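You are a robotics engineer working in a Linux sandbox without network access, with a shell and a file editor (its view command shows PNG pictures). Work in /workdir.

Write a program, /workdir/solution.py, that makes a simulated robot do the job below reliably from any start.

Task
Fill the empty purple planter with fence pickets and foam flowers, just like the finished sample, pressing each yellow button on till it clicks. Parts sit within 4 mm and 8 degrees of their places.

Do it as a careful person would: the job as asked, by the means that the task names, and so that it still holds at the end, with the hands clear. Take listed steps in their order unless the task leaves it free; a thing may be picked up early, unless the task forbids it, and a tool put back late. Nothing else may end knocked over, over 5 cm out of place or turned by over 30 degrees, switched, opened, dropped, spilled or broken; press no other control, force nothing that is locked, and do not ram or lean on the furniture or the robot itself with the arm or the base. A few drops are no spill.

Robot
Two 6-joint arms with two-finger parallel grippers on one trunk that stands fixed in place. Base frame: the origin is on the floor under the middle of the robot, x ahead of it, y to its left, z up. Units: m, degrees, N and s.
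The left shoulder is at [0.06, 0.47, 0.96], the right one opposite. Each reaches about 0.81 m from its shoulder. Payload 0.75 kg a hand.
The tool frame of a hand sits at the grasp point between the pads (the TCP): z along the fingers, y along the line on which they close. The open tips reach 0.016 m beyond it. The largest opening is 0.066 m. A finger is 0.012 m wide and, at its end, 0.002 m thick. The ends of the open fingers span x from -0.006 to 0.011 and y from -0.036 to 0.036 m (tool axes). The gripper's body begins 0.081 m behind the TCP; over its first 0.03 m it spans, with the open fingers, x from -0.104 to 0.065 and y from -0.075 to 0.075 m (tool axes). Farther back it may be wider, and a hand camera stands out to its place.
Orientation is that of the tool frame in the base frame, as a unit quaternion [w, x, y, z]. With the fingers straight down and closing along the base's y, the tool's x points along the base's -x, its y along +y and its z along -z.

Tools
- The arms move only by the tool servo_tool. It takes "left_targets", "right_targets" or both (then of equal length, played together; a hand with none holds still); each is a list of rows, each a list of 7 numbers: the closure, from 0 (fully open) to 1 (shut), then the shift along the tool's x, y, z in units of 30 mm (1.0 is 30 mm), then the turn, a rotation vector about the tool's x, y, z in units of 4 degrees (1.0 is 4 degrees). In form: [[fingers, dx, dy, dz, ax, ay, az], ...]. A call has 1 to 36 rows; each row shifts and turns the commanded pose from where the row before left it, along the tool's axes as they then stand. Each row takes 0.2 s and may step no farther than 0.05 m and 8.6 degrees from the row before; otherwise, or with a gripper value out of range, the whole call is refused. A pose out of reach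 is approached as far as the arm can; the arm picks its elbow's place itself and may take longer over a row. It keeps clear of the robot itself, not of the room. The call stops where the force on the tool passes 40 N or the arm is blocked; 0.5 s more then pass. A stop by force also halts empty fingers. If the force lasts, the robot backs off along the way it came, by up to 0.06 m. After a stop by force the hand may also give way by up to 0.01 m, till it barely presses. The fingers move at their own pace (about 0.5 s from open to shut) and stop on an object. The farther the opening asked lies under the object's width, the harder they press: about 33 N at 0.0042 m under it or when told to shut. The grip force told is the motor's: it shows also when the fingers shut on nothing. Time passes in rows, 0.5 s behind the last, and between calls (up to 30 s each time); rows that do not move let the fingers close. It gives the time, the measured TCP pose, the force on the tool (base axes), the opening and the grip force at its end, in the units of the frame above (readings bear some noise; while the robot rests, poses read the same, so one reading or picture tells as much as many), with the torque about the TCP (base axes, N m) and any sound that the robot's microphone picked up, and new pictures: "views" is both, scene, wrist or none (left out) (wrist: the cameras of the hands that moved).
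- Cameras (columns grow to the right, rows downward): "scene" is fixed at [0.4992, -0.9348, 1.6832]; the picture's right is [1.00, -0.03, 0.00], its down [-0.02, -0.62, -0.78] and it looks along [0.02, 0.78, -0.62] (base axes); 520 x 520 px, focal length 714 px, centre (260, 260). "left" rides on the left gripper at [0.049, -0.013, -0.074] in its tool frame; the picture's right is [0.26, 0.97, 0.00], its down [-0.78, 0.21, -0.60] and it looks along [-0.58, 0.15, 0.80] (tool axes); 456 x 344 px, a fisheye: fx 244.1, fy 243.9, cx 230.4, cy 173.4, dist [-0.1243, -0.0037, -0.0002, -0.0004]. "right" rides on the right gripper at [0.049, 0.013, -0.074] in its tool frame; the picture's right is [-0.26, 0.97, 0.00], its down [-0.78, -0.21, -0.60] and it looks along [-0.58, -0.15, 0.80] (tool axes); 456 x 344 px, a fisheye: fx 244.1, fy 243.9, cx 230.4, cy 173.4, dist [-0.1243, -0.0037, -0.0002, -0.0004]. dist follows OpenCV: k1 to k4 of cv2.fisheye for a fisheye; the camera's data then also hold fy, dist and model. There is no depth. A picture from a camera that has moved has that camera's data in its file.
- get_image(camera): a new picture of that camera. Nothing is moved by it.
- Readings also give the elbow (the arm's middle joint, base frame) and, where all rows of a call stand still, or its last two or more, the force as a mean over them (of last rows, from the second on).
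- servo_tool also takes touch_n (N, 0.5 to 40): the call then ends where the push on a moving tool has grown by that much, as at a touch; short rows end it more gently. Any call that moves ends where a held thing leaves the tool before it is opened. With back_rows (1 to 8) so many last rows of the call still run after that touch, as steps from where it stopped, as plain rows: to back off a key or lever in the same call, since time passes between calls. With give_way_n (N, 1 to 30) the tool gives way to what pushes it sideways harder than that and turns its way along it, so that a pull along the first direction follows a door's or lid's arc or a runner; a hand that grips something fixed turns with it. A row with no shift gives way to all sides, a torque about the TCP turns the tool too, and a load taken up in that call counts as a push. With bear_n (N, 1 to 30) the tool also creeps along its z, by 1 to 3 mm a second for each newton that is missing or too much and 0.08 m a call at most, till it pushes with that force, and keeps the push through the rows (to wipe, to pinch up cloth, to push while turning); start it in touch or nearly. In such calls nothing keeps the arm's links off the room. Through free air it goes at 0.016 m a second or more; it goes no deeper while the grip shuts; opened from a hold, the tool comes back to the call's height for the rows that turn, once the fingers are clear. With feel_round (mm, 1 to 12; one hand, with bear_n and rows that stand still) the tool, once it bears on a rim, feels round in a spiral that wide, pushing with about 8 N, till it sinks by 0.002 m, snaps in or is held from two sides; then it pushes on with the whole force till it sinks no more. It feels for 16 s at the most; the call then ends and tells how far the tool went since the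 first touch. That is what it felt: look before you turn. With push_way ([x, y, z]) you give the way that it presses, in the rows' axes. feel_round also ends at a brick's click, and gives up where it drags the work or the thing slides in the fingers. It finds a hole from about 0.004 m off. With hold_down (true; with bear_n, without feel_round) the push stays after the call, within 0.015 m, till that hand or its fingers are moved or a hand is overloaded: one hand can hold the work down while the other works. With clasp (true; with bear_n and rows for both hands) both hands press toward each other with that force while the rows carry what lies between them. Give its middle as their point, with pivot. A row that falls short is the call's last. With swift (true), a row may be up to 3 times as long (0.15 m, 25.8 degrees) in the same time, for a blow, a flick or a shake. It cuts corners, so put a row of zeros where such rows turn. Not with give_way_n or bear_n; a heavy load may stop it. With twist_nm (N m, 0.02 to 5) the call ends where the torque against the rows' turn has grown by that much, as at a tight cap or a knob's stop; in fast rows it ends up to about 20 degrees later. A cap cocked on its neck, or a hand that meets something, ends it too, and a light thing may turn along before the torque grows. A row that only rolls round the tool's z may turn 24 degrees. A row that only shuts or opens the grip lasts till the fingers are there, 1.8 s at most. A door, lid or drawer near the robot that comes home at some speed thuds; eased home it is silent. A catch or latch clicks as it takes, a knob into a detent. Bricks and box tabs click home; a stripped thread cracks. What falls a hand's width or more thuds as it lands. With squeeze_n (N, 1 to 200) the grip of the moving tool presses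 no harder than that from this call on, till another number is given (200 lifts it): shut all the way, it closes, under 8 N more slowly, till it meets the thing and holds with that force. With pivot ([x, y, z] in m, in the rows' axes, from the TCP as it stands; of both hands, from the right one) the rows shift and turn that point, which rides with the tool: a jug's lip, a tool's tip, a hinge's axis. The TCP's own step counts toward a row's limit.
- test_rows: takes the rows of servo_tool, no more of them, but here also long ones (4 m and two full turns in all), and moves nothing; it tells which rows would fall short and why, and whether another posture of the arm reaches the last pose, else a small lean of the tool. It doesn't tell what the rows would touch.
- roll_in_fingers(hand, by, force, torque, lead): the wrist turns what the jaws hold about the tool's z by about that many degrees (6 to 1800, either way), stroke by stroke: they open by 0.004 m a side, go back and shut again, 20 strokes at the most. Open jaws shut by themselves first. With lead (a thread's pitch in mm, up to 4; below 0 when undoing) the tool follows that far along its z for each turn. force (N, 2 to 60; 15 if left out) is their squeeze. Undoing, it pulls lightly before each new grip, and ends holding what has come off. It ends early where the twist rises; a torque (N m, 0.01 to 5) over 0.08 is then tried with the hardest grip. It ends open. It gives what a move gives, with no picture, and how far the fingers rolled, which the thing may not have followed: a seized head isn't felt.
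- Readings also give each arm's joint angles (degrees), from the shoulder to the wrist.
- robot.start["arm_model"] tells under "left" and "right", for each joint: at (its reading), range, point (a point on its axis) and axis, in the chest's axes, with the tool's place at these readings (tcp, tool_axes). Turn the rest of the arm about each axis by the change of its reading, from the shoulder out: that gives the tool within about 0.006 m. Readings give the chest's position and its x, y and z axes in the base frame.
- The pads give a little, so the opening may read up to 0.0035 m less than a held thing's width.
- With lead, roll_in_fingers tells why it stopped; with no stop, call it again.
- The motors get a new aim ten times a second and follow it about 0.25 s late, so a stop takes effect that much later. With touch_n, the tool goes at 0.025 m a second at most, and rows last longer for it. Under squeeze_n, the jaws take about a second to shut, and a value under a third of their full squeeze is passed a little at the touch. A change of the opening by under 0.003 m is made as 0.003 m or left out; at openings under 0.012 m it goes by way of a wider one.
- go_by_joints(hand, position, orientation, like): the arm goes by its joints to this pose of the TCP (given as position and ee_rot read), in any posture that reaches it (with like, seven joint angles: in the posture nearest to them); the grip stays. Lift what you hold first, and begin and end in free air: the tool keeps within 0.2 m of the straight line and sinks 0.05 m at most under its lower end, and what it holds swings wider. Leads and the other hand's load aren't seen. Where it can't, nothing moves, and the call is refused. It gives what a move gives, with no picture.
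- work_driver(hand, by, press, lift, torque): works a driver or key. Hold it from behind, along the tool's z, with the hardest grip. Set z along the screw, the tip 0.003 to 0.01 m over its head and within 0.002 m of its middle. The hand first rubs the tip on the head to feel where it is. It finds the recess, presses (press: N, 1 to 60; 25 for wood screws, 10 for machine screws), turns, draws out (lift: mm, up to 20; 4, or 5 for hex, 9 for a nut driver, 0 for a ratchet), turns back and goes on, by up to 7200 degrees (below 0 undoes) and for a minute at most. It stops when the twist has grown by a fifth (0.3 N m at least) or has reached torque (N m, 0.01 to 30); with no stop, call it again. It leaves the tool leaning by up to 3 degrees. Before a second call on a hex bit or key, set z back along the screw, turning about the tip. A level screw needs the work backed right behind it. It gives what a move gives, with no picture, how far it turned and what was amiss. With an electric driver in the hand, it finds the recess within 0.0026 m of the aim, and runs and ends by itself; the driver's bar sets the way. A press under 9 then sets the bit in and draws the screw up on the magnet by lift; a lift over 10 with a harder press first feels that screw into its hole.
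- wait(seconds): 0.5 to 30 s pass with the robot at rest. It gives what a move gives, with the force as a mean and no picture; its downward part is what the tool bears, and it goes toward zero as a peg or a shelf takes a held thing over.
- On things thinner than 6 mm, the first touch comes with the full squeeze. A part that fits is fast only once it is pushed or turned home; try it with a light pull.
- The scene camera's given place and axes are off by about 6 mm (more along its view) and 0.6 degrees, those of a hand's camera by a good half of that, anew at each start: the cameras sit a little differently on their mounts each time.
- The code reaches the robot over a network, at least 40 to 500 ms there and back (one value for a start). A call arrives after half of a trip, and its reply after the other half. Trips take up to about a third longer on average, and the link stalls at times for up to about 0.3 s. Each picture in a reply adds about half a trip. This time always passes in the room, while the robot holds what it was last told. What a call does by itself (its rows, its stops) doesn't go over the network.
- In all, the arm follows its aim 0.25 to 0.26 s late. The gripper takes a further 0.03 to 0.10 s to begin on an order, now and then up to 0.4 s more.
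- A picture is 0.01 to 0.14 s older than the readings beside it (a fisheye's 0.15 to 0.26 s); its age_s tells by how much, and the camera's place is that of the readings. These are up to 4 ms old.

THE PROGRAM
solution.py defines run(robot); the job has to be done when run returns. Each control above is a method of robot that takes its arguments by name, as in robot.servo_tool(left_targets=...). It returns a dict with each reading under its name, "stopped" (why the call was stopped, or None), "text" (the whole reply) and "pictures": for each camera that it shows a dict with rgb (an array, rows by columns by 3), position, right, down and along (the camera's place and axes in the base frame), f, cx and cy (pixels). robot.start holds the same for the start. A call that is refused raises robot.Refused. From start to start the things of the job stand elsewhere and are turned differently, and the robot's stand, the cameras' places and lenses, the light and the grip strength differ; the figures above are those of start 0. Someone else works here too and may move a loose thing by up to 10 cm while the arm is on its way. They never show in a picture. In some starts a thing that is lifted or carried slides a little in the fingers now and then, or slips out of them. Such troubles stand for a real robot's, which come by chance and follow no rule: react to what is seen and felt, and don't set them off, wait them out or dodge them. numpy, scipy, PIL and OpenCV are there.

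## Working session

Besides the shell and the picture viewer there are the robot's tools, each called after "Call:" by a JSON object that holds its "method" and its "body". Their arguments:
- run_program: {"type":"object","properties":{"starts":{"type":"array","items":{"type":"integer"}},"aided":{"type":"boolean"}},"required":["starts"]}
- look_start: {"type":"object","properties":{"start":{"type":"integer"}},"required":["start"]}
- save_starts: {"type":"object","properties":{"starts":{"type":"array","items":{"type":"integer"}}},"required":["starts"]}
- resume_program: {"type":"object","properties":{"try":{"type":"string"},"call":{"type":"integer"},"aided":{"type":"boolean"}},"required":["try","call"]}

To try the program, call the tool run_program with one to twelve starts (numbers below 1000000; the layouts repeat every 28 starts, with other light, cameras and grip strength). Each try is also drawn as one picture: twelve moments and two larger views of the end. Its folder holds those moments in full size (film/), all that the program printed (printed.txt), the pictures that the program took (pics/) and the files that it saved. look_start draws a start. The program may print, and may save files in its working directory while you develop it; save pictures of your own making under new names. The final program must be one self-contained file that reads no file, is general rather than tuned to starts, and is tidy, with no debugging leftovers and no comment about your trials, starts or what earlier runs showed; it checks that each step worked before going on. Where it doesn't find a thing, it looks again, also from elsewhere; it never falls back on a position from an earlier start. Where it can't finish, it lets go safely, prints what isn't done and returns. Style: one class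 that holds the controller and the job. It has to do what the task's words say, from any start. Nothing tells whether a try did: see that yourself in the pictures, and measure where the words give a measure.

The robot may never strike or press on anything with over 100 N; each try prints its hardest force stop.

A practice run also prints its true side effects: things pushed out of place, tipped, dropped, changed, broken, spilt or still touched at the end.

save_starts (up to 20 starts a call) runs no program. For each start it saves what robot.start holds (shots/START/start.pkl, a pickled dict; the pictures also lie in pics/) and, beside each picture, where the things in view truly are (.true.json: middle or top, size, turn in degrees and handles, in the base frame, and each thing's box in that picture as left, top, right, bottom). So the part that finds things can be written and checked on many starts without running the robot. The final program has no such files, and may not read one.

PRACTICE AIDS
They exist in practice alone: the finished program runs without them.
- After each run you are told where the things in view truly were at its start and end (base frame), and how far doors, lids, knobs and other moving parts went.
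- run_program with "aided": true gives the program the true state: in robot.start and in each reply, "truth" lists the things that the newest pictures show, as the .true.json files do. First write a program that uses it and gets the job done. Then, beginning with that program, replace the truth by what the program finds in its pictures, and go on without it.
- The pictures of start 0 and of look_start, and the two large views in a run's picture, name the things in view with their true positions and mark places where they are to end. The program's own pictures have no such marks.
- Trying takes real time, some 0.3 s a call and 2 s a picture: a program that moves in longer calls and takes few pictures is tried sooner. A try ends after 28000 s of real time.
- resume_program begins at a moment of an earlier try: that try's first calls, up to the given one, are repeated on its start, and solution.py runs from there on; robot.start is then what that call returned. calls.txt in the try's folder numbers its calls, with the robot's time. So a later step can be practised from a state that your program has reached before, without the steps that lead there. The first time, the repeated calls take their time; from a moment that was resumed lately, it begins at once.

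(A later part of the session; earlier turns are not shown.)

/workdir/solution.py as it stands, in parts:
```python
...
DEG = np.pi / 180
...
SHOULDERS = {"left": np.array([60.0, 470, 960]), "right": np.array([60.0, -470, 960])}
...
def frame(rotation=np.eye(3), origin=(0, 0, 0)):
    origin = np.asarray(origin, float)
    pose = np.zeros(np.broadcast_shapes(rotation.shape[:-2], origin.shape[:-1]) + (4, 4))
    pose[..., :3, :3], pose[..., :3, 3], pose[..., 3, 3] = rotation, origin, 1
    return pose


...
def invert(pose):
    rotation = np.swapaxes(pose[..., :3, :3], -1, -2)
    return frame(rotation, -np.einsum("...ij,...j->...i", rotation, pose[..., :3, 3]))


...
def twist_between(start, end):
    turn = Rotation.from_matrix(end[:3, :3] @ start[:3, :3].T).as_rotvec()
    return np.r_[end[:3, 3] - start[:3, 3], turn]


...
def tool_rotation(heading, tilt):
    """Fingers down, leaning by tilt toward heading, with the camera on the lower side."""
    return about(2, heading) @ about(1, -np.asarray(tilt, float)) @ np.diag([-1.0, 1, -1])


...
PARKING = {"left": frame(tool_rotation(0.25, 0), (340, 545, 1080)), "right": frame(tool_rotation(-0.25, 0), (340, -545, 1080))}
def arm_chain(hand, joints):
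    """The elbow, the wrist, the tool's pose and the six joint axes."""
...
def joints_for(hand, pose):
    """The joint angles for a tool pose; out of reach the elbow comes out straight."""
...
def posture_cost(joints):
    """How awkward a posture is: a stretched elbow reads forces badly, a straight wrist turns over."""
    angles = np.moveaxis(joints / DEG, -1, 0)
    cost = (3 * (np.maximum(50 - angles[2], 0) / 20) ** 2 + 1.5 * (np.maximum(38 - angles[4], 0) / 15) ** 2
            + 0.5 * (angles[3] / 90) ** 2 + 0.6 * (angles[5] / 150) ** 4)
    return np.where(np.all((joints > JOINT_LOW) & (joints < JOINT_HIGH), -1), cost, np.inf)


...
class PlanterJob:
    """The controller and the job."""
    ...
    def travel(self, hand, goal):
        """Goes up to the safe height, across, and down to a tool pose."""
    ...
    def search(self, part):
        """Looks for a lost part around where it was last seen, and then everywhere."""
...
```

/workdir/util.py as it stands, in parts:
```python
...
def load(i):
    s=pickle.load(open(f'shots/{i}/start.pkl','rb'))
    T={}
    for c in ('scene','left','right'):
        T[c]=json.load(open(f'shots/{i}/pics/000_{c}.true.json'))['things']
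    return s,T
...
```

```bash
cd /workdir && cat src/50_skills.py
```

```text
    # ------------------------------------------------------------ finding a part closely

    def part_prior(self, view, part):
        """The covariance of a part's pose as seen in a view, and poses to start a search from."""
        pose = self.pose_of(part)
        origin, axes = pose[:3, 3], pose[:3, :3]
        if part.carrier in HANDS:  # it may have slid or swung between the pads
            tool = self.tool(part.carrier)
            pad = apply(tool, self.arms[part.carrier].grasp.pad)
            prior = spread((1.5, 0.35, 1.5), 0.1 if part.kind == "button" else (1.2, 4, 2), tool[:3, :3], origin - pad)
            starts = turned(pose, np.arange(-20, 21, 2)[:, None] * DEG * tool[:3, 1], pad) if part.kind in STICKS else [pose]
            return prior, starts, grid(6, 1, 6, step=1) @ tool[:3, :3].T
        if part.carrier is None:
            yaws = np.arange(-30, 30, 10) if part.kind in BLOSSOMS else np.arange(-12, 13, 4) if part.kind in STICKS else [0]
            middle = apply(pose, PARTS[part.kind][0] / 2 * UP)
            return (spread((8, 8, 1.2), (0.7, 0.7, 12), lever=origin - middle),
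                    turned(pose, np.array(yaws)[:, None] * DEG * UP, middle), grid(21, 21, 0, step=1.5))
        rack = self.rack_of(part)
        jacobian = self.sensitivity(view, rack)[1]
        lever = np.block([[np.eye(3), np.cross(np.eye(3), origin - self.pose_of(rack)[:3, 3]).T], [0 * axes, np.eye(3)]])
        doubt = lever @ jacobian @ self.cov @ jacobian.T @ lever.T
        if not part.sunk:  # on a stem
            return spread((1.5, 1.5, 1.2), (3, 3, 10)) + doubt, [pose], grid(6, 6, 0, step=1)
        mouth = apply(pose, 0.7 * part.sunk * UP)
        starts = turned(pose, grid(0 if part.kind in PICKETS else 3, 6, 0, step=1.5)[:, [1, 0, 2]] * DEG @ axes.T, mouth)
        return spread((0.5, 0.5, 0.5), (2.5, 2.5, 2), lever=origin - mouth) + doubt, starts, grid(2, 2, 0, step=1)

    def locate(self, view, part):
        """Refines a part's pose from a view. False if it isn't there, None if the view can't tell."""
        self.place_camera(view)
        prior, starts, shifts = self.part_prior(view, part)
        expected, screens = self.pose_of(part), self.screens(view, part)
        fits = [fit_edges(view, part.kind, expected, prior, screens, part.sunk, (4, 3, 2, 2))]
        if part.carrier in HANDS:  # most likely it hasn't moved in the fingers
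            tightness = 150 if self.arms[part.carrier].sighted else 7
            fits.insert(0, fit_edges(view, part.kind, expected, prior / tightness, screens, part.sunk, (3, 2, 2)))
        found = max((best_shift(view, part.kind, start, shifts, screens, part.sunk) for start in starts),
                    key=lambda found: found.score - 0.002 * np.linalg.norm(found.pose[:3, 3] - expected[:3, 3]))
        fits.append(fit_edges(view, part.kind, found.pose, prior, screens, part.sunk, (4, 3, 2, 2), expected))
        most = max(fit.count for fit in fits)
        merits = [fit.share * fit.count / (most + 1) + 0.3 * fit.foot for fit in fits]
        least = 0.35 if part.carrier in HANDS else 0.42 if part.kind == "button" else 0.5
        fit = next((fit for fit, merit in zip(fits, merits) if merit > max(merits) - 0.1 and fit.share >= least), None)
        self.log[-1].setdefault("fits", []).append(fit or fits[0])  #DBG
        self.say("  locate", len(self.log) - 1, part.kind, "held" if part.carrier in HANDS else "", *["%s%.2f/%d/%.1f" % ("*" * (f is fit), f.share, f.count, f.foot) for f in fits], twist_between(self.pose_of(part), (fit or fits[0]).pose) * np.r_[1, 1, 1, [1 / DEG] * 3])  #DBG
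        if fit is None or fit.count < 8:
            return None if fits[0].count < 8 else False
        self.set_pose(part, fit.pose, part.carrier)
        if part.carrier in HANDS:
            self.arms[part.carrier].sighted = True
        return True

    def lose(self, part):
        """Gives up the belief in where a part is, and in what rides on it. Returns the setback."""
        self.say("LOST", part.kind)  #DBG
        for rider in [other for other in self.parts if other.carrier is part]:
            self.lose(rider)
        part.last_seen = self.pose_of(part)[:3, 3]
        if part.carrier in HANDS:
            self.arms[part.carrier].held = None
        for goal in self.goals:
            if goal.part is part:
                goal.part = None
        part.carrier, part.x, part.pose, part.sunk = None, None, None, 0
        return Setback("the %s is not where it should be" % part.kind)

    def check_hold(self, hand, view=None):
        """Makes sure that a hand still holds its part, and finds how it holds it."""
        arm = self.arms[hand]
        if arm.held is None:
            return
        if arm.held.kind in BLOSSOMS:
            arm.held.sunk = int(np.clip(BLOSSOM_WIDTH - arm.opening, 0, 12))
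        seen = self.locate(view or self.picture(hand), arm.held)
        if arm.opening < 1.5 and (not seen or arm.grasp.width > 5):
            raise self.lose(arm.held)

    def rack_of(self, thing):
        while thing is not None and thing not in HANDS and getattr(thing, "kind", None) not in RACKS:
            thing = thing.carrier
        return thing

    def observe(self, hand, spot, held=True):
        """A picture that shows the rack under a spot, the held part and how they lie to each other."""
        rack, play = self.rack_of(spot), self.PLAY[hand]
        self.cov[play, play] += np.diag(0.5 * self.PLAY_SPREAD ** 2)
        if rack is not None:
            self.loosen(rack, 0.15, 0.08)
        view = self.picture(hand, rack)
        if held:
            self.check_hold(hand, view)
        if rack is not None and view.tracked[rack.name] is False:
            self.say("NOTE rack not tracked")  #DBG
        return view

    def sight_rack(self, hand, spot, pose):
        """Goes to the tool pose that a function gives and makes sure of the rack under a spot."""
        rack = self.rack_of(spot)
        for _ in range(3):
            aim = pose()
            self.travel(hand, aim)
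            view = self.observe(hand, spot)
            if rack is not None and not view.tracked[rack.name]:
                self.find_rack(hand, rack)
            if np.linalg.norm(twist_between(aim, pose())[:2]) < 25:
                return view
        raise Setback("the %s keeps moving" % rack.name)

    def lookout(self, hand, goal, point):
        """A pose at the safe height over a tool pose, drawn back till the camera sees a point."""
        pose = self.ascent(hand, goal)[-1]
        x, _, z = apply(invert(pose), point) - self.arms[hand].mount[:3, 3]
        level = np.linalg.norm(pose[:2, 0])
        back = np.clip((x + 0.12 * z) / max(level - 0.12 * abs(pose[2, 0]), 0.4), 0, 120)
        return shifted(pose, back * unit(pose[:3, 0] * (1, 1, 0)))

    # ------------------------------------------------------------ picking up

    def pick(self, move):
        part, hand, arm = move.part, move.hand, self.arms[move.hand]
        part.pose = part.pose @ move.spin
        planned = self.pose_of(part)
        touch = apply(move.grasp.pose, move.grasp.pad)

        def aim():
            return self.pose_of(part) @ move.grasp.pose

        def sight(view):
            found = self.locate(view, part)
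            moved = twist_between(planned, self.pose_of(part))
            if np.linalg.norm(moved[:2]) > 14 or abs(moved[5]) > 12 * DEG:
                raise Setback("the %s has moved" % part.kind, False)
            return found

        self.grip(hand, move.grasp.opening)
        seen = sight(self.sight_rack(hand, part, lambda: self.lookout(hand, aim(), apply(self.pose_of(part), touch))))
        rise = bulk_of(part.kind, self.pose_of(part))[:, 2].max() + 20 - self.lowest_point(hand, aim())[2]
        if seen is not False or part.sunk:
            self.travel(hand, shifted(aim(), rise * UP))
            seen = sight(self.observe(hand, part))
        if not seen:
            self.ghosts.append((part.kind, apply(planned, PARTS[part.kind][0] / 2 * UP)[:2]))
            raise self.lose(part)
        self.glide(hand, shifted(aim(), rise * UP))
        self.settle(hand, move.grasp.pad, apply(self.pose_of(part), touch) + rise * UP, 1.2, 3)
        self.require(self.glide(hand, shifted(aim(), 3 * UP), step=8, still=1))
        sight(self.observe(hand, part))
        miss = self.settle(hand, move.grasp.pad, apply(self.pose_of(part), touch), 0.9, 5, slack=1)
        self.say("  at grasp", miss)  #DBG
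        self.grip(hand, 0, squeeze_n=6 if part.kind in BLOSSOMS else 200)
        self.say("  opening", arm.opening)  #DBG
        self.take(hand, part, move.grasp)

    def take(self, hand, part, grasp):
        """Books a part as held, centred between the pads, and lifts it clear."""
        arm, pose, depth = self.arms[hand], self.pose_of(part), part.sunk
        touch = apply(grasp.pose, grasp.pad)
        between = apply(invert(self.tool(hand)) @ pose, touch) * (1, 0, 1)
        arm.held, arm.grasp, arm.sighted = part, grasp, False
        part.carrier, part.x, part.sunk = hand, None, 0
        part.pose = frame(grasp.pose[:3, :3].T, between - grasp.pose[:3, :3].T @ touch)
        if depth:  # straight along the hole
            self.glide(hand, shifted(self.tool(hand), (depth + 4) * unit(pose[:3, 2] + UP)), step=4)
        pose = shifted(self.tool(hand), 26 * UP)
        self.glide(hand, within_reach(hand, pose, (pose @ part.pose)[:3, 3]), step=8, still=1)
        self.check_hold(hand)

    # ------------------------------------------------------------ putting down

    def holding_pose(self, hand, spot, spin):
        """The tool pose that brings the held part to a spot."""
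        return self.spot_pose(spot) @ spin @ invert(self.arms[hand].held.pose)

    def best_spins(self, hand, spots):
        """For each spot the cost and the turn of the held part that suits the arm best."""
        arm, obstacles = self.arms[hand], self.obstacles()
        option = Record(**{**vars(arm.grasp), "pose": invert(arm.held.pose)})
        present = np.array([not hasattr(thing, "below") for thing in obstacles.things])
        for spot in spots:
            rating = self.rate_spot(arm.held.kind, spot, obstacles, [option], False)
            costs = self.spot_costs(rating, present, lenient=True)[HANDS.index(hand), 0]
            self.say("  spin", np.argmin(costs), costs.min())  #DBG
            yield costs.min(), spins_of(arm.held.kind)[np.argmin(costs)]

    def probe(self, hand, point, mouth, depth, leeway=0.3, firm=19):
        """Steps a point of the tool down through a mouth till it is at that depth, stalls or clicks.

        Just above the mouth it goes on only within the leeway of its way; only below it does it push firmly.
        Returns how deep the point has come."""
        arm, arc, clicks = self.arms[hand], self.arc(hand, point), self.clicks
        give = np.sum((mouth - SHOULDERS[hand])[:2] ** 2) / SHOULDER_STIFFNESS  # mm per newton
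        force, patience, middle = 0.0, 10, arm.middle
        for _ in range(45):
            here = apply(self.tool(hand), point)
            height, stalled = here[2] - mouth[2], force * give > 1.5
            if height < -depth or self.clicks > clicks:
                break
            if force > (firm if height < -1.2 else (5 + max(height, 0)) / max(give, 0.8)):
                break
            off = np.linalg.norm(self.metric(hand, point, 0) @ (here - mouth))
            if patience and not stalled and 0.9 < height < 4.5 and off > leeway:
                patience, step = patience - 1, 0
                reply = self.inch(hand, point, mouth + max(height, 2.5) * arc, 0.2)
            else:
                step = max(2, 3.5 * give) if stalled and height < -1.2 else 2 if height > -5 else 3
                beside = (arc - UP) * (max(height, 0) - step if stalled else max(height - step, -0.5))
                reply = self.inch(hand, point, mouth + (height - step) * UP + beside, 0.45)
            gained = here[2] - apply(self.tool(hand), point)[2]
            if step:
                force = max(step - gained, 0) / give + force * (gained < min(step / 2, 1.2))
            middle = arm.middle if force < 1 and height > 0 else middle
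            self.say("   probe", apply(self.tool(hand), point) - mouth, "off %.2f step %.1f force %.1f" % (np.linalg.norm(self.metric(hand, point, 0) @ (apply(self.tool(hand), point) - mouth)), step, force), arm.force)  #DBG
            if reply["stopped"]:
                break
        arm.middle = middle
        return mouth[2] - apply(self.tool(hand), point)[2]

    def seat(self, hand, spot, spin):
        """Sets the held stick into a hole or slot, feeling for it where sight isn't enough."""
        part, camera = self.arms[hand].held, self.arms[hand].mount[:3, 3]
        farther = 0.0  # how much farther from the camera the foot is than it seems; a touch tells

        def mouth():
            return apply(self.spot_pose(spot), spot.sunk * UP)

        def foot():
            return part.pose[:3, 3] + farther * unit(part.pose[:3, 3] - camera)

        def over(height):
            return shifted(self.holding_pose(hand, spot, spin), (spot.sunk + height) * UP)

        self.travel(hand, over(24))
        self.observe(hand, spot)
        for attempt in range(40):
            self.approach(hand, over(20))
            self.observe(hand, spot)
            ahead = unit(self.tool(hand)[:3, 0] * (1, 1, 0))
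            offset = np.sqrt(max(attempt % 20 - 2, 0)) * (0.4 * np.cos(2.4 * attempt) * ahead + 0.22 * np.sin(2.4 * attempt) * np.cross(UP, ahead))
            miss = self.settle(hand, foot(), mouth() + offset + 6 * self.arc(hand, foot()), 0.9, 4)
            self.observe(hand, spot, held=False)
            self.say("  attempt", attempt, miss, farther, offset)  #DBG
            entered = self.probe(hand, foot(), mouth() + offset, 7) > 7
            part.sunk = 7 * int(entered)
            self.observe(hand, spot, held=entered)
            part.sunk = 0
            off = apply(self.tool(hand), foot()) - mouth()
            self.say("   contact", entered, off, off @ ahead, off @ np.cross(UP, ahead))  #DBG
            if entered and np.linalg.norm(off[:2]) < 3.5:
                if self.probe(hand, foot(), mouth() + 0.5 * off * (1, 1, 0), spot.sunk - 5) > 10:
                    return
            elif not entered:  # a stall lower than expected may also be a jam in the hole
                sight = self.tool(hand)[:3, :3] @ unit(foot() - camera)
                farther = np.clip(farther - np.clip(0.8 * off[2], -1.5 if attempt < 2 else -0.7, 2.5) / sight[2], -5, 5)
            rise = mouth()[2] + 6 - self.pose_of(part)[2, 3]
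            self.glide(hand, shifted(self.tool(hand), rise * UP), step=4, learn=False)
        raise Setback("the %s doesn't go in" % part.kind)

    def let_go(self, hand, spot):
        """Opens the hand, books its part as being at a spot, and rises clear of it."""
        arm, part = self.arms[hand], self.arms[hand].held
        spins = self.spot_pose(spot) @ spins_of(part.kind)
        nearest = spins[np.argmax(np.einsum("nij,ij->n", spins[:, :3, :3], self.pose_of(part)[:3, :3]))]
        self.relax(hand)
        arm.held = None
        self.grip(hand, arm.grasp.opening)
        self.book(part, spot, nearest)
        self.rise_from(hand, part)

    def book(self, part, spot, pose):
        """Notes that a part is at a spot; on a flower it rides with the stem."""
        part.x, part.sunk = spot.x, spot.sunk
        self.set_pose(part, pose, self.stem_under(spot) or spot.carrier)
        if hasattr(spot, "below"):
            spot.part = part

    @staticmethod
    def stem_under(spot):
        below = getattr(spot, "below", None)
        return below and (below.below or below).part

    def rise_from(self, hand, part):
        tool = self.tool(hand)
        rise = bulk_of(part.kind, self.pose_of(part))[:, 2].max() + 22 - self.lowest_point(hand, tool)[2]
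        self.glide(hand, within_reach(hand, shifted(tool, rise * UP), tool[:3, 3] + rise * UP), step=7, still=1)

    def locate_pin(self, view, stem, blossom):
        """Refines how a stem leans from the pin in its blossom's eye."""
        if not self.locate(view, blossom):
            return False
        crown = self.pose_of(blossom)
        eye = frame(self.pose_of(stem)[:3, :3], apply(crown, PARTS[blossom.kind][0] * UP))
        fit = fit_edges(view, "pin", eye, spread((0.8, 0.8, 0.2), 0.5), self.screens(view, stem, blossom), reaches=(3, 2, 2))
        self.log[-1].setdefault("fits", []).append(fit)  #DBG
        self.say("  pin", fit.share, fit.count, fit.pose[:3, 3] - eye[:3, 3], eye[:3, 3] - apply(self.pose_of(stem), (PARTS[stem.kind][0] - 7) * UP))  #DBG
        pin, pose = (fit.pose if fit.share > 0.4 else eye)[:3, 3], self.pose_of(stem)
        mouth = apply(pose, 0.5 * stem.sunk * UP)
        self.set_pose(stem, turned(pose, np.cross(pose[:3, 2], unit(pin - mouth)), mouth), stem.carrier)
        self.set_pose(blossom, crown, stem)
        return fit.count > 0

    def thread(self, hand, goal, spin):
        """Lowers the held blossom onto its stem's pin, or presses the held button on till it clicks."""
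        part, stem, clicks = self.arms[hand].held, self.stem_under(goal), self.clicks

        def tip():
            return apply(self.pose_of(stem), PARTS[stem.kind][0] * UP)

        def over(height):
            tool = self.holding_pose(hand, goal, spin)
            return shifted(tool, tip() + height * UP - apply(tool, part.pose[:3, 3]))

        for attempt, offset in enumerate([(0, 0), (0, 0), (1.4, 0), (-1.4, 0), (0, 1.2), (0, -1.2), (2.4, 0), (-2.4, 0)]):
            for pose in self.pin_lookouts(hand, over, tip()):
                self.travel(hand, pose)
                view = self.observe(hand, goal)
                if self.locate_pin(view, stem, goal.below.part) if part.kind == "button" else self.locate(view, stem):
                    break
            else:
                raise self.lose(goal.below.part)
            self.travel(hand, over(11))
            self.observe(hand, goal)
            base, shift = part.pose[:3, 3], self.tool(hand)[:3, :2] * [[1], [1], [0]] @ offset
            miss = self.settle(hand, base, tip() + shift + 6 * self.arc(hand, base), 0.9, 4)
            self.observe(hand, goal)
            self.say("  attempt", attempt, miss)  #DBG
            depth = self.probe(hand, base, tip() + shift, 4, 0.4, firm=12)
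            self.say("   contact", self.pose_of(part)[:3, 3] - tip())  #DBG
            if depth > 2.5:  # on the pin: the rest of the way sets the stem upright
                upright = self.spot_pose(goal)[:3, 3] * (1, 1, 0) + tip() * UP
                if part.kind in BLOSSOMS and self.probe(hand, base, upright, PIN - 3, firm=10) > 7:
                    return
                if part.kind == "button":
                    if self.clicks == clicks:
                        self.probe(hand, base, upright, 12, firm=32)
                    if self.clicks > clicks:
                        self.relax(hand)
                        self.observe(hand, goal)
                        seat = self.spot_pose(goal)[:3, 3] * (1, 1, 0) + self.pose_of(part)[:3, 3] * UP
                        miss = self.settle(hand, part.pose[:3, 3], seat, 1.0, 4, slack=0.5)
                        self.say("  upright", miss)  #DBG
                        return
            self.glide(hand, shifted(self.tool(hand), (depth + 8) * UP), step=4, still=1, learn=False)
        raise Setback("the %s doesn't go on" % part.kind)

    def pin_lookouts(self, hand, over, tip):
        """Tool poses from which the camera sees a pin past the held part."""
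        part, camera = self.arms[hand].held, self.arms[hand].mount[:3, 3]
        if part.kind == "button":
            yield over(22)
        start = self.ascent(hand, over(30))[-1]
        level = unit(start[:3, 0] * (1, 1, 0))
        for height, back in product((0, 20, 45), (0, -15, -30, 30, 50, 70)):
            pose = shifted(start, back * level + height * UP)
            view = Record(pose=pose @ self.arms[hand].mount)
            outline, = silhouettes(view, [apply(pose @ part.pose, np.vstack(pieces_of(part.kind)))])
            x, _, z = apply(invert(pose), tip - 20 * UP) - camera
            if (x < 0.03 * z and np.isfinite(posture_cost(joints_for(hand, pose)))
                    and not covered(view, outline, tip - np.outer((0, PIN), UP), 0.035).any()):
                yield pose

    def place(self, hand, spot):
        """Puts the held part at a spot and checks that it stays there."""
        part = self.arms[hand].held

        def spin():
            (cost, turn), = self.best_spins(hand, [spot])
            if cost > 90:
                raise Setback("the hand has no room", False)
            return turn

        self.sight_rack(hand, spot, lambda: self.lookout(hand, self.holding_pose(hand, spot, spin()),
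                                                         apply(self.spot_pose(spot), spot.sunk * UP)))
        (self.lay_down if spot.carrier is None else self.seat if spot.sunk else self.thread)(hand, spot, spin())
        self.let_go(hand, spot)
        if not self.locate(self.observe(hand, spot), part) and not (part.kind == "button" and spot.carrier):
            if not any(self.locate(self.look_at(hand, self.pose_of(part)[:3, 3], turn), part) for turn in (0, 45, -45)):
                raise self.lose(part)

    def lay_down(self, hand, spot, spin):
        self.travel(hand, shifted(self.holding_pose(hand, spot, spin), 12 * UP))
        self.observe(hand, spot)
        self.glide(hand, shifted(self.holding_pose(hand, spot, spin), 1.5 * UP), step=4, still=1)

    def stow(self, hand):
        """Puts a part that can't go to its goal wherever there is room for it."""
        kind = self.arms[hand].held.kind
        spots = [spot for spot in self.relay_spots(kind) if self.is_free(spot)]
        costs = [cost + 12 * (spot.carrier is None) for spot, (cost, _) in zip(spots, self.best_spins(hand, spots))]
        for index in np.argsort(costs)[:4]:
            try:
                return self.place(hand, spots[index])
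            except Setback:
                if self.arms[hand].held is None:
                    return
        raise RuntimeError("there is no room to put the %s down" % kind)
```

```bash
cd /workdir && cat src/99_run.py; cat lg.sh; cat sm.py; cat t3.py
```

```text
    # ------------------------------------------------------------ the job

    def carry_out(self, move):
        """Makes one move; after a setback the hand ends up empty and clear."""
        hand = move.hand
        try:
            self.pick(move)
            self.place(hand, move.spot)
        except Setback as setback:
            self.say("SETBACK", setback.args[0])  #DBG
            move.goal.tries += 1
            if setback.args[1:] != (False,):
                move.part.failures.append(move.choice)
            if self.arms[hand].held:
                self.stow(hand)

    def work(self):
        self.survey()
        for _ in range(60):
            try:
                for part in self.spare_parts():
                    while part.pose is None and part.searches < 4:
                        self.search(part)
                moves = self.plan()
                self.say("PLAN", *["%s%s%+d:%s%d/%d%s=%.0f" % (m.part.kind[0], m.part.kind.split()[-1][:2], m.goal.x, m.hand[0].upper(), np.arccos(-m.grasp.pose[2, 2]) / DEG + .5, m.grasp.width, "" if m.spot is m.goal else ">" + (m.spot.carrier.name[0] + "%+d" % m.spot.x if m.spot.carrier else "T"), m.cost) for m in moves])  #DBG
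                if not moves:
                    break
                self.carry_out(moves[0])
            except Setback:
                continue

    def finish(self):
        """Lets go of whatever is still held, takes the hands clear and tells what isn't done."""
        for hand in sorted(HANDS, key=lambda hand: self.arms[hand].parked):
            self.travel(hand, PARKING[hand])
        for goal in self.goals:
            if goal.part is None:
                print("Not done: the %s at %+d mm along the planter." % (goal.kind, goal.x))


def run(robot):
    job = PlanterJob(robot)
    try:
        job.work()
        job.finish()
    except Exception:
        traceback.print_exc()
    job.say("cpu", time.process_time())  #DBG
    pickle.dump(job.log, open("log.pkl", "wb"))  #DBG
    pickle.dump(dict(robot.start), open("start.pkl", "wb"))  #DBG
#!/bin/bash
# lg.sh run t0 t1 [grep -v pattern]
awk -v a=$2 -v b=$3 '$1>=a && $1<=b' $(ls -d runs/$1* | head -1)/dbg.txt | grep -v "${4:- track }" | sed 's/  */ /g; s/\[ /[/g' | cut -c1-${5:-140}
"""sm.py runprefix : compact summary of dbg.txt"""
import sys,glob,re
for d in sorted(sum([glob.glob('runs/%s*'%a) for a in sys.argv[1:]],[])):
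    out=[];att=0;low=1
    try: lines=open(d+'/dbg.txt').read().split('\n')
    except Exception: print(d,'no dbg');continue
    for l in lines:
        w=l.split()
        if len(w)<2: continue
        if w[1]=='PLAN':
            if att: out[-1]+='#%d'%att
            att=0;out.append('%s:%s'%(w[0],w[2] if len(w)>2 else 'end'))
        elif w[1]=='attempt': att+=1
        elif w[1]=='SETBACK': out[-1]+=' [%s@%s]'%(' '.join(w[2:])[:60],w[0])
        elif w[1]=='NOTE': out.append('{%s@%s}'%(' '.join(w[2:])[:60],w[0]))
        elif w[1]=='>>' and 'heard' in l: out[-1]+=' <%s>'%l.split('heard:')[1].strip()[:14].replace('a click','clk')
        elif w[1]=='>>' and 'stopped' in l: out[-1]+=' !%s@%s'%(l.split('stopped')[1][:40],w[0])
    if att: out[-1]+='#%d'%att
    print(d[5:],' '.join(out),lines[-2] if 'cpu' in lines[-2] else '')
    t=open(d+'/printed.txt').read().strip().split('\n')
    if t!=['']: print('   ',' | '.join(x.strip() for x in t[-4:])[:400])
from dev import *
def truth_job(i):
    s,T=util.load(i);j=job_at(s);th=T['scene'] if isinstance(T['scene'],list) else T['scene']['things']
    D={}
    for c in T:
        for t in (T[c] if isinstance(T[c],list) else T[c]['things']): D[(t['name'],tuple(t['centre']))]=t
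    th=list(D.values());by=lambda n:[t for t in th if t['name']==n]
    med=by('medium flower stem')[0]
    for name,key in(('planter','doll planter'),('holder','stick holder'),('sample','sample planter')):
        if by(key): t=by(key)[0];st=t['centre'][0]*1e3,t['centre'][1]*1e3,t['yaw']*DEG
        elif name=='holder': a=med['yaw']*DEG;st=(*(np.array(med['centre'][:2])*1e3+about(2,a)[:2,1]*22),a)
        else: st=(420,400,-90*DEG)
        j.racks[name]=Record(name=name,kind='holder' if name=='holder' else 'planter');j.state[j.PLACE[name]]=st
    H=j.racks['holder'];j.parts=[]
    def add(kind,spot,sample=False): j.parts.append(Record(kind=kind,carrier=spot.carrier,pose=spot.pose,sunk=spot.sunk,x=spot.x,sample=sample,misses=0))
    for x,k in zip(SLOT_X,('tall','short','short','tall')): add(k+' picket',j.station(H,x));j.parts[-1].pose=j.parts[-1].pose@frame(about(0,4*DEG))
    for x,k in zip(HOLE_X,('short','medium','tall')): add(k+' stem',j.station(H,x))
    for t,k in zip(by('foam blossom'),('pink','orange','red')): add(k+' blossom',Record(carrier=None,x=None,sunk=0,pose=flat_pose(t['centre'][0]*1e3,t['centre'][1]*1e3,TABLE,t['yaw']*DEG)))
    for t in by('flower button'): add('button',Record(carrier=None,x=None,sunk=0,pose=flat_pose(t['centre'][0]*1e3,t['centre'][1]*1e3,TABLE,0)))
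    G=[j.goal(k+' picket',x) for x,k in zip(SLOT_X,('short','tall','tall','short'))]
    for x,k,c in zip(HOLE_X,('medium','tall','short'),('pink','orange','red')):
        G.append(j.goal(k+' stem',x));G.append(j.goal(c+' blossom',x,k+' stem',0,G[-1]));G.append(j.goal('button',x,k+' stem',0,G[-1]))
    for g in G: g.tries=0;add(g.kind,Record(carrier=j.racks['sample'],x=g.x,sunk=g.sunk,pose=g.pose),True)
    j.goals=G
    j.area=cv2.convexHull(np.float32([j.pose_of(p)[:2,3] for p in j.parts]))
    return j
def short(m):
    g=m.grasp;t=np.arccos(-g.pose[2,2])/DEG
    return '%s%s%s:%s%d/%d%s=%.0f'%(m.part.kind[0],m.part.kind.split()[-1][:2],'%+d'%m.goal.x,m.hand[0].upper(),t+.5,g.width,'' if m.spot is m.goal else '>'+(m.spot.carrier.name[0]+'%+d'%m.spot.x if m.spot.carrier else 'T'),m.cost)
if __name__=='__main__':
  for i in map(int,sys.argv[1:]):
    j=truth_job(i);t=time.time();M=j.plan();print(i,len(M),'%.1fs'%(time.time()-t),' '.join(map(short,M)))
```

```bash
cd /workdir && ls runs | tail -5; ./lg.sh 021_start8 540 700 ' track \|probe' 170 | head -70
```

```text
020_start8
021_start12
021_start21
021_start4
021_start8
551 locate 377 short picket *1.00/75/1.0 1.00/75/1.0 [-0.12 0.28 0.75 -0.05 0.01 -0.34]
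554 >> left hand out of reach, approached as far as the arm can: row 9 (row 9: the arm would meet the robot's body; short by 0.006 m and 0.0 degrees)
554 locate 379 short picket *0.97/134/0.9 0.97/134/0.9 [1.24 0.23 -1.63 -0.21 0.8 0.06]
556 >> left hand out of reach, approached as far as the arm can: row 1 (row 1: the arm would meet the robot's body; short by 0.014 m and 0.0 degrees)
558 >> left hand out of reach, approached as far as the arm can: row 1 (row 1: the arm would meet the robot's body; short by 0.012 m and 0.0 degrees)
558 >> left hand out of reach, approached as far as the arm can: row 1 (row 1: the arm would meet the robot's body; short by 0.013 m and 0.0 degrees)
560 locate 385 short picket *0.96/114/0.9 0.96/114/0.9 [0.16 -0.34 -0.63 0.12 -0.09 0.12]
562 >> left hand out of reach, approached as far as the arm can: row 1 (row 1: the arm would meet the robot's body; short by 0.03 m and 0.0 degrees)
563 >> left hand out of reach, approached as far as the arm can: row 1 (row 1: the arm would meet the robot's body; short by 0.032 m and 0.0 degrees)
564 >> left hand out of reach, approached as far as the arm can: row 1 (row 1: the arm would meet the robot's body; short by 0.035 m and 0.0 degrees)
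564 >> left hand out of reach, approached as far as the arm can: row 1 (row 1: the arm would meet the robot's body; short by 0.034 m and 0.0 degrees)
565 >> left hand out of reach, approached as far as the arm can: row 1 (row 1: the arm would meet the robot's body; short by 0.034 m and 0.0 degrees)
565 at grasp [7.86 -14.42 30.59]
567 opening 0.0
569 >> left hand out of reach, approached as far as the arm can: row 4 (row 4: the arm is stretched; short by 0.031 m and 0.0 degrees)
569 locate 393 short picket held 0.00/75/0.0 0.00/75/0.0 0.00/75/0.0 [0. 0. 0. 0. 0. 0.]
569 LOST short picket
569 SETBACK the short picket is not where it should be
570 >> left hand out of reach, approached as far as the arm can: row 1 (row 1: the arm is stretched; short by 0.041 m and 2.0 degrees)
576 >> right hand out of reach, approached as far as the arm can: row 22 (row 22: the arm would meet the other arm; short by 0.037 m and 5.0 degrees)
580 refind 0.58 0.63 59 [-0.97 -0.34 0.49]
584 refind 0.67 0.65 48 [-0.18 -0.72 -0.12]
584 table short picket 566.0 -138.0 0.60013527
584 table short picket 614.0 -134.0 0.5180589
584 table short picket 544.0 -100.0 0.44379455
584 search short picket 615,-132,762:11 663,-128,762:7 544,-150,762:12 486,153,772:-9 470,19,772:-8 489,-62,766:-3 489,-107,766:-3 488,-152,766:8 486,153,772:-9 475,64,77
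584 locate 400 short picket *0.54/39/0.7 0.51/39/0.6 [1.32 3.53 0. 0.02 -0.01 0.99]
584 locate 400 short picket 0.77/13/0.9 *0.85/13/1.0 [8.580e+00 -5.300e+00 -5.000e-02 1.000e-02 0.000e+00 1.133e+01]
584 locate 400 short picket 0.44/9/0.0 0.44/9/0.0 [-4.600e-01 1.042e+01 1.600e-01 4.000e-02 1.000e-02 -5.750e+00]
584 PLAN mst-55:L48/8=17 pbl-55:L18/42=11 tst+0:R42/8=15 bbu-55:L0/17=10 rbl+55:L10/42=10 tpi+22:R36/4=26 obl+0:L0/42=10 bbu+0:L0/17=10 bbu+55:R18/17=11
606 >> left hand out of reach, approached as far as the arm can: row 2 (row 2: joint 6 at its end (1 is at the shoulder); short by 0.01 m and 7.0 degrees)
609 >> left hand out of reach, approached as far as the arm can: row 9 (row 9: joint 2 at its end (1 is at the shoulder); short by 0.008 m and 2.0 degrees)
611 >> left hand out of reach, approached as far as the arm can: row 6 (row 6: joint 6 at its end (1 is at the shoulder); short by 0.01 m and 3.0 degrees)
612 >> left hand out of reach, approached as far as the arm can: row 2 (row 2: joint 2 at its end (1 is at the shoulder); short by 0.006 m and 1.0 degrees)
614 >> left hand out of reach, approached as far as the arm can: row 1 (row 1: joint 2 at its end (1 is at the shoulder); short by 0.01 m and 5.0 degrees)
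615 >> left hand out of reach, approached as far as the arm can: row 1 (row 1: joint 2 at its end (1 is at the shoulder); short by 0.011 m and 5.0 degrees)
616 >> left hand out of reach, approached as far as the arm can: row 1 (row 1: joint 2 at its end (1 is at the shoulder); short by 0.004 m and 3.0 degrees)
617 >> left hand out of reach, approached as far as the arm can: row 1 (row 1: joint 2 at its end (1 is at the shoulder); short by 0.008 m and 3.0 degrees)
618 >> left hand out of reach, approached as far as the arm can: row 1 (row 1: joint 2 at its end (1 is at the shoulder); short by 0.009 m and 5.0 degrees)
620 >> left hand out of reach, approached as far as the arm can: row 3 (row 3: joint 2 at its end (1 is at the shoulder); short by 0.011 m and 6.0 degrees)
621 >> left hand out of reach, approached as far as the arm can: row 2 (row 2: joint 2 at its end (1 is at the shoulder); short by 0.009 m and 5.0 degrees)
625 SETBACK the holder can't be seen
625 PLAN mst-55:R48/8=17 pbl-55:L18/42=11 tst+0:R42/8=15 rbl+55:L10/42=10 tpi+22:R36/4=26 bbu-55:L0/17=10 obl+0:L0/42=10 bbu+0:L0/17=10 bbu+55:R18/17=11
635 locate 426 medium stem *0.83/29/0.0 0.83/29/0.0 [-0.31 -0.29 0.07 -0.83 1.36 -0.04]
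638 locate 428 medium stem 0.00/0/0.0 0.00/0/0.0 [0. 0. 0. 0. 0. 0.]
638 LOST medium stem
638 SETBACK the medium stem is not where it should be
653 search medium stem 449,145,772:-2 447,-75,763:-11 446,-130,763:12 449,145,772:-2 442,90,772:-3
653 locate 434 medium stem *0.56/18/0.0 0.56/18/0.0 [0.03 0.03 -0.05 0.2 -0.13 -0. ]
653 locate 434 medium stem *0.58/19/0.0 0.58/19/0.0 [-0.05 -0.03 -0. -0.14 0.35 0.05]
653 locate 434 medium stem *0.50/20/0.0 0.50/20/0.0 [0.16 0.06 -0.04 0.24 -0.86 -0.04]
653 PLAN mst-55:L56/8=18 pbl-55:L18/42=11 tst+0:R42/8=15 bbu-55:L0/17=10 rbl+55:L10/42=10 tpi+22:R36/4=26 obl+0:L0/42=10 bbu+0:L0/17=10 bbu+55:R18/17=11
662 >> stopped in row 3 (left hand): the force on the tool passed its limit at 63 N (the readings are from after the stop); the commanded pose is now the measured one
668 locate 439 medium stem *0.80/40/0.0 0.82/40/0.0 [0.04 -0.12 0.01 -1.25 0.26 -0.04]
671 locate 441 medium stem *0.69/52/0.0 0.69/52/0.0 [0.14 0.34 0.14 0.77 -0.21 -0.08]
676 locate 444 medium stem *0.93/121/0.0 0.93/121/0.0 [0.25 0.08 -1.47 0.98 2.08 1.14]
679 at grasp [0.39 -0.67 -0.3 ]
680 opening 6.4
684 locate 451 medium stem held *0.85/117/0.9 0.88/117/0.9 0.85/118/0.9 [2.38 -1.7 0.26 -2.08 -2.5 -0.14]
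684 spin 10 3.99
690 locate 453 medium stem held *0.83/116/0.9 0.83/115/0.8 0.86/113/0.9 [0.04 0.24 -0.03 0.19 0.04 -0.05]
690 spin 10 3.99
690 spin 10 3.99
695 locate 455 medium stem held *0.88/114/1.0 0.88/115/1.0 0.74/115/0.2 [0.02 0.18 -0.02 0.15 0.04 -0.05]
696 locate 457 medium stem held *0.88/115/1.0 0.88/116/1.0 0.70/111/0.0 [0.03 0.1 -0. 0.06 0.02 -0.03]
700 attempt 0 [0.18 -0.87 1.92] 0.0 [-0. -0. 0.]
```

```bash
cd /workdir && cat dev.py; cat show.py | head -40; python3 - <<'E'
import pickle,numpy as np
s=pickle.load(open('shots/0/start.pkl','rb'))
for k,v in s['arm_model']['left'].items(): print(k,v)
E
```

```text
import glob,pickle,json,sys,os,time
import numpy as np,cv2,util
np.set_printoptions(precision=2,suppress=True,linewidth=200)
def source(extra=()):
    return ''.join(open(f).read() for f in sorted(glob.glob('/workdir/src/[0-9]*.py'))+list(extra))
open('/workdir/lib.py','w').write(source())
from lib import *
PlanterJob.say=lambda self,*w:print(*[np.round(x,2) if isinstance(x,(np.ndarray,float)) else x for x in w])
def draw(view,items,scale=2,gamma=.75,crop=None):
    """items: (kind,pose,sunk) or fit"""
    im=cv2.resize((255*(view.rgb[...,::-1]/255.)**gamma).astype(np.uint8),None,fx=scale,fy=scale,interpolation=cv2.INTER_CUBIC)
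    def dot(p,c):
        x,y=np.round((p+.5)*scale-.5).astype(int)
        if 0<=x<im.shape[1] and 0<=y<im.shape[0]: cv2.circle(im,(int(x),int(y)),1 if scale>2 else 0,c,-1) if scale!=2 else cv2.rectangle(im,(int(x),int(y)),(int(x)+1,int(y)+1),c,-1)
    for it in items:
        if isinstance(it,tuple):
            for p in project(view,edge_points(view,*it)[0]): dot(p,(0,255,255))
        elif hasattr(it,'dbg'):
            t,seen,m,e=it.dbg
            for p,s,k in zip(t,seen,m): dot(p,(0,255,0) if k else (0,0,255) if s else (255,0,255))
    if crop is not None:
        x0,y0,x1,y1=[int(max(0,c)*scale) for c in crop];im=im[y0:y1,x0:x1]
    return im
def job_at(start): return PlanterJob(Record(start=start))
"""show.py run t0 t1 [c=cols s=scale o=overlay cam=lrs n=count crop=x0,y0,x1,y1 i=log indices f=1 (fits)]"""
from dev import *
run=sorted(glob.glob('runs/%s*'%sys.argv[1]))[0];t0,t1=float(sys.argv[2]),float(sys.argv[3])
opt=dict(a.split('=') for a in sys.argv[4:])
L=pickle.load(open(run+'/log.pkl','rb'));ims=[];lab=[]
for n,o in enumerate(L):
    if 'view_pose' not in o or not t0<=o['t']<=t1: continue
    if 'i' in opt and str(n) not in opt['i'].split(','): continue
    c=o['camera']
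    if c[0] not in opt.get('cam','lrs'): continue
    p=o['pictures'][c]
    v=Record(camera=c,rgb=p['rgb'].astype(np.float32),focal=np.array([p['f'],p.get('fy',p['f'])]),centre=np.array([p['cx'],p['cy']]),dist=p.get('dist') if c!='scene' else None,pose=o['view_pose'])
    its=[]
    if opt.get('o','1')=='1': its=list(o['parts'])+list(o['racks'])
    if opt.get('o','1')=='2': its=list(o['fits'])
    crop=[float(x) for x in opt['crop'].split(',')] if 'crop' in opt else None
    ims.append(draw(v,its,int(opt.get('s',1)),crop=crop));lab.append('%d t%.0f'%(n,o['t']))
k=int(opt.get('every',1));ims=ims[::k][:int(opt.get('n',12))];lab=lab[::k]
util.montage(ims,int(opt.get('c',4)),'v/a.png',labels=lab);print(len(ims))
at [59.64, 8.64, 0.0, 76.15, 0.09, 95.85, 59.51]
range [[-175.0, 175.0], [-104.0, 70.0], [0.0, 0.0], [2.0, 178.0], [-175.0, 175.0], [-105.0, 126.0], [-175.0, 175.0]]
point [[0.06, 0.47, -0.048], [0.06, 0.47, 0.0], [0.06, 0.47, 0.0], [0.1125, 0.3803, 0.2876], [0.2132, 0.2084, 0.3058], [0.2635, 0.1225, 0.3149], [0.2628, 0.1234, 0.2102]]
axis [[0.0, 0.0, -1.0], [0.8629, 0.5054, 0.0], [0.0, 0.0, 0.0], [0.8629, 0.5054, 0.0], [-0.5033, 0.8593, -0.0908], [0.863, 0.5053, -0.0016], [0.007, -0.0087, 0.9999]]
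slides [False, False, False, False, False, False, False]
tcp [0.2622, 0.1243, 0.1152]
tool_axes [[-1.0, 0.0016, 0.0062], [0.0016, 1.0, 0.0087], [-0.0062, 0.0087, -0.9999]]
```

```bash
cd /workdir && cat build.py && cat > exp/body_run.py <<'E'

    def rows_to(self, hand, poses):
        rows, cur = [], self.arms[hand].command
        for pose in poses:
            step = twist_between(np.eye(4), invert(cur) @ pose)
            rows.append([0.0, *step[:3] / 30, *step[3:] / (4 * DEG)])
            cur = pose
        return np.array(rows).tolist()


def run(robot):
    import re
    job = PlanterJob(robot)
    job.travel("right", PARKING["right"])
    job.travel("left", frame(tool_rotation(-0.9, 0.3), (380, 100, 1000)))
    out = open("body.txt", "w")
    for z in (790, 860, 930, 1000):
        for radius in (330, 420, 480, 540, 600):
            for tilt, turn in ((0, 0), (30, 0), (30, 60), (30, -60), (50, 0)):
                waists = -np.arange(54, 89, 1.0) * DEG
                poses = [frame(tool_rotation(w + turn * DEG, tilt * DEG), SHOULDERS["left"] * (1, 1, 0) + (radius * np.cos(w), radius * np.sin(w), z)) for w in waists]
                J = joints_for("left", np.array(poses))
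                if not np.isfinite(posture_cost(J[0])):
                    continue
                r = robot.test_rows(left_targets=job.rows_to("left", poses))
                m = re.search(r"row (\d+): ([^;]*)", r["text"])
                if m:
                    k = int(m.group(1)) - 1
                    print(z, radius, tilt, turn, np.round(J[k] / DEG).astype(int), np.round(arm_chain("left", J[k])[0]), np.round(arm_chain("left", J[k])[1]), m.group(2), file=out)
                else:
                    print(z, radius, tilt, turn, r["text"][:200].replace("\n", " "), file=out)
    print(r["text"][:1200])
E
cat src/[0-5]*.py exp/body_run.py > solution.py
```

```text
import sys,glob,re
args=sys.argv[1:]
final='final' in args;extra=[a for a in args if a.endswith('.py')]
files=sorted(glob.glob('/workdir/src/[0-9]*.py'))
if extra: files=[f for f in files if not f.endswith('99_run.py')]
s=''.join(open(f).read() for f in files+extra)
if final: s=''.join(l for l in s.splitlines(True) if '#DBG' not in l)
open('/workdir/solution.py','w').write(s);compile(s,'solution.py','exec');print(len(s.splitlines()),'lines')
```

Call:
{"method": "run_program", "body": {"starts": [8], "aided": true}}

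```text
start 8: the program ran to its end; ended at 24 s after 73 calls; force stops 0; side effects: none; picture: runs/022_start8/film.png
truly, at the start (base frame, m): doll planter middle [0.453, 0.09, 0.778], turned -96.0 degrees; short fence picket middle [0.488, -0.153, 0.816], turned -90.0 degrees; tall fence picket middle [0.487, -0.198, 0.828], turned -90.0 degrees; tall fence picket middle [0.487, -0.063, 0.828], turned -90.0 degrees; short fence picket middle [0.488, -0.108, 0.816], turned -90.0 degrees; medium flower stem middle [0.449, -0.131, 0.81], turned -90.0 degrees; foam blossom middle [0.383, -0.064, 0.764], turned 137.0 degrees; tall flower stem middle [0.449, -0.186, 0.823], turned -90.0 degrees; foam blossom middle [0.287, 0.085, 0.764], turned -50.0 degrees; short flower stem middle [0.449, -0.076, 0.799], turned -90.0 degrees; foam blossom middle [0.289, 0.239, 0.764], turned 29.0 degrees; flower button middle [0.289, 0.01, 0.766], turned -51.0 degrees; flower button middle [0.284, -0.132, 0.766], turned -155.0 degrees; flower button middle [0.294, -0.035, 0.766], turned 147.0 degrees; stick holder middle [0.471, -0.131, 0.771], turned -90.0 degrees; sample planter middle [0.405, 0.299, 0.829], turned -76.0 degrees
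truly, at the end (base frame, m): doll planter middle [0.453, 0.09, 0.778], turned -96.0 degrees; short fence picket middle [0.488, -0.153, 0.816], turned -90.0 degrees; tall fence picket middle [0.487, -0.198, 0.828], turned -90.0 degrees; tall fence picket middle [0.487, -0.063, 0.828], turned -90.0 degrees; short fence picket middle [0.488, -0.108, 0.816], turned -90.0 degrees; medium flower stem middle [0.449, -0.131, 0.81], turned -90.0 degrees; foam blossom middle [0.383, -0.064, 0.764], turned 137.0 degrees; tall flower stem middle [0.449, -0.186, 0.823], turned -90.0 degrees; foam blossom middle [0.287, 0.085, 0.764], turned -50.0 degrees; short flower stem middle [0.449, -0.076, 0.799], turned -90.0 degrees; foam blossom middle [0.289, 0.239, 0.764], turned 29.0 degrees; flower button middle [0.289, 0.01, 0.766], turned -51.0 degrees; flower button middle [0.284, -0.132, 0.766], turned -155.0 degrees; flower button middle [0.294, -0.035, 0.766], turned 147.0 degrees; sample planter middle [0.405, 0.299, 0.829], turned -76.0 degrees; glue dish middle [0.57, 0.105, 0.771], turned -90.0 degrees
every row is in reach
```

```bash
cd /workdir && grep -v "every row" runs/022_start8/body.txt | sed 's/  */ /g' | cut -c1-110; grep -c "every row" runs/022_start8/body.txt
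```

```text
790 330 0 0 [-59 18 125 0 37 0] [ 136. 343. 1228.] [230. 187. 990.] the arm would meet the robot's body
790 330 30 60 [ -71 18 133 57 35 -127] [ 108. 328. 1227.] [155. 193. 963.] the arm would meet the robot's body
790 330 30 -60 [-44 18 133 -57 35 127] [ 168. 366. 1227.] [271. 267. 963.] the arm would meet the robot's body
790 420 0 0 [-66 29 103 0 47 0] [ 141. 288. 1192.] [231. 86. 990.] the arm would meet the robot's body
790 420 30 60 [ -74 28 114 48 40 -111] [ 113. 284. 1197.] [164. 104. 963.] the arm would meet the robot's body
790 420 30 -60 [-55 28 114 -48 40 111] [ 171. 312. 1197.] [279. 159. 963.] the arm would meet the robot's body
790 480 0 0 [-69 38 86 0 56 0] [ 143. 253. 1159.] [232. 22. 990.] the arm would meet the robot's body
790 480 30 60 [ -76 35 99 43 44 -102] [ 112. 254. 1170.] [163. 44. 963.] the arm would meet the robot's body
790 480 30 -60 [-60 35 99 -43 44 102] [ 172. 278. 1170.] [282. 92. 963.] the arm would meet the robot's body
790 540 0 0 [-72 49 65 0 66 0] [ 142. 217. 1111.] [227. -44. 990.] the arm would meet the robot's body
790 540 30 60 [-78 44 81 37 51 -93] [ 112. 224. 1134.] [163. -17. 963.] the arm would meet the robot's body
790 540 30 -60 [-64 44 81 -37 51 93] [ 170. 244. 1134.] [278. 23. 963.] the arm would meet the robot's body
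790 600 30 0 [-73 44 80 0 26 0] [ 134. 228. 1133.] [206. -8. 963.] the arm would meet the robot's body
790 600 30 60 [-80 55 58 33 60 -84] [ 109. 193. 1081.] [157. -78. 963.] the arm would meet the robot's body
790 600 30 -60 [-67 55 58 -33 60 84] [ 170. 211. 1081.] [277. -43. 963.] the arm would meet the robot's body
56
```

```bash
cd /workdir && python3 - <<'E'
s=open('exp/body_run.py').read()
a=s.index('    for z in')
s=s[:a]+'''    res = []
    for y in (0, 250):
      for z in (765, 790, 815, 840, 865):
        for tilt, heading in ((0, -60), (0, -150), (0, 0), (20, -30), (36, 0), (36, -45), (36, -90), (56, 0), (56, -45), (56, -90)):
            poses = [frame(tool_rotation(heading * DEG, tilt * DEG), (x, y, z)) for x in np.arange(380, 165, -6.0)]
            J = joints_for("left", np.array(poses))
            r = robot.test_rows(left_targets=job.rows_to("left", poses))
            m = re.search(r"row (\\d+): ([^;]*)", r["text"])
            if m:
                k = int(m.group(1)) - 1
                res.append((y, z, tilt, heading, poses[k], m.group(2)))
    pickle.dump(res, open("body.pkl", "wb"))
'''
open('exp/body_run.py','w').write(s)
E
cat src/[0-5]*.py exp/body_run.py > solution.py
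```

```text
(no output)
```

Call:
{"method": "run_program", "body": {"starts": [8], "aided": true}}

```text
start 8: the program ran to its end; ended at 30 s after 102 calls; force stops 0; side effects: none; picture: runs/023_start8/film.png
truly, at the start (base frame, m): doll planter middle [0.453, 0.09, 0.778], turned -96.0 degrees; short fence picket middle [0.488, -0.153, 0.816], turned -90.0 degrees; tall fence picket middle [0.487, -0.198, 0.828], turned -90.0 degrees; tall fence picket middle [0.487, -0.063, 0.828], turned -90.0 degrees; short fence picket middle [0.488, -0.108, 0.816], turned -90.0 degrees; medium flower stem middle [0.449, -0.131, 0.81], turned -90.0 degrees; foam blossom middle [0.383, -0.064, 0.764], turned 137.0 degrees; tall flower stem middle [0.449, -0.186, 0.823], turned -90.0 degrees; foam blossom middle [0.287, 0.085, 0.764], turned -50.0 degrees; short flower stem middle [0.449, -0.076, 0.799], turned -90.0 degrees; foam blossom middle [0.289, 0.239, 0.764], turned 29.0 degrees; flower button middle [0.289, 0.01, 0.766], turned -51.0 degrees; flower button middle [0.284, -0.132, 0.766], turned -155.0 degrees; flower button middle [0.294, -0.035, 0.766], turned 147.0 degrees; stick holder middle [0.471, -0.131, 0.771], turned -90.0 degrees; sample planter middle [0.405, 0.299, 0.829], turned -76.0 degrees
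truly, at the end (base frame, m): doll planter middle [0.453, 0.09, 0.778], turned -96.0 degrees; short fence picket middle [0.488, -0.153, 0.816], turned -90.0 degrees; tall fence picket middle [0.487, -0.198, 0.828], turned -90.0 degrees; tall fence picket middle [0.487, -0.063, 0.828], turned -90.0 degrees; short fence picket middle [0.488, -0.108, 0.816], turned -90.0 degrees; medium flower stem middle [0.449, -0.131, 0.81], turned -90.0 degrees; foam blossom middle [0.383, -0.064, 0.764], turned 137.0 degrees; tall flower stem middle [0.449, -0.186, 0.823], turned -90.0 degrees; foam blossom middle [0.287, 0.085, 0.764], turned -50.0 degrees; short flower stem middle [0.449, -0.076, 0.799], turned -90.0 degrees; foam blossom middle [0.289, 0.239, 0.764], turned 29.0 degrees; flower button middle [0.289, 0.01, 0.766], turned -51.0 degrees; flower button middle [0.284, -0.132, 0.766], turned -155.0 degrees; flower button middle [0.294, -0.035, 0.766], turned 147.0 degrees; sample planter middle [0.405, 0.299, 0.829], turned -76.0 degrees; glue dish middle [0.57, 0.105, 0.771], turned -90.0 degrees
```

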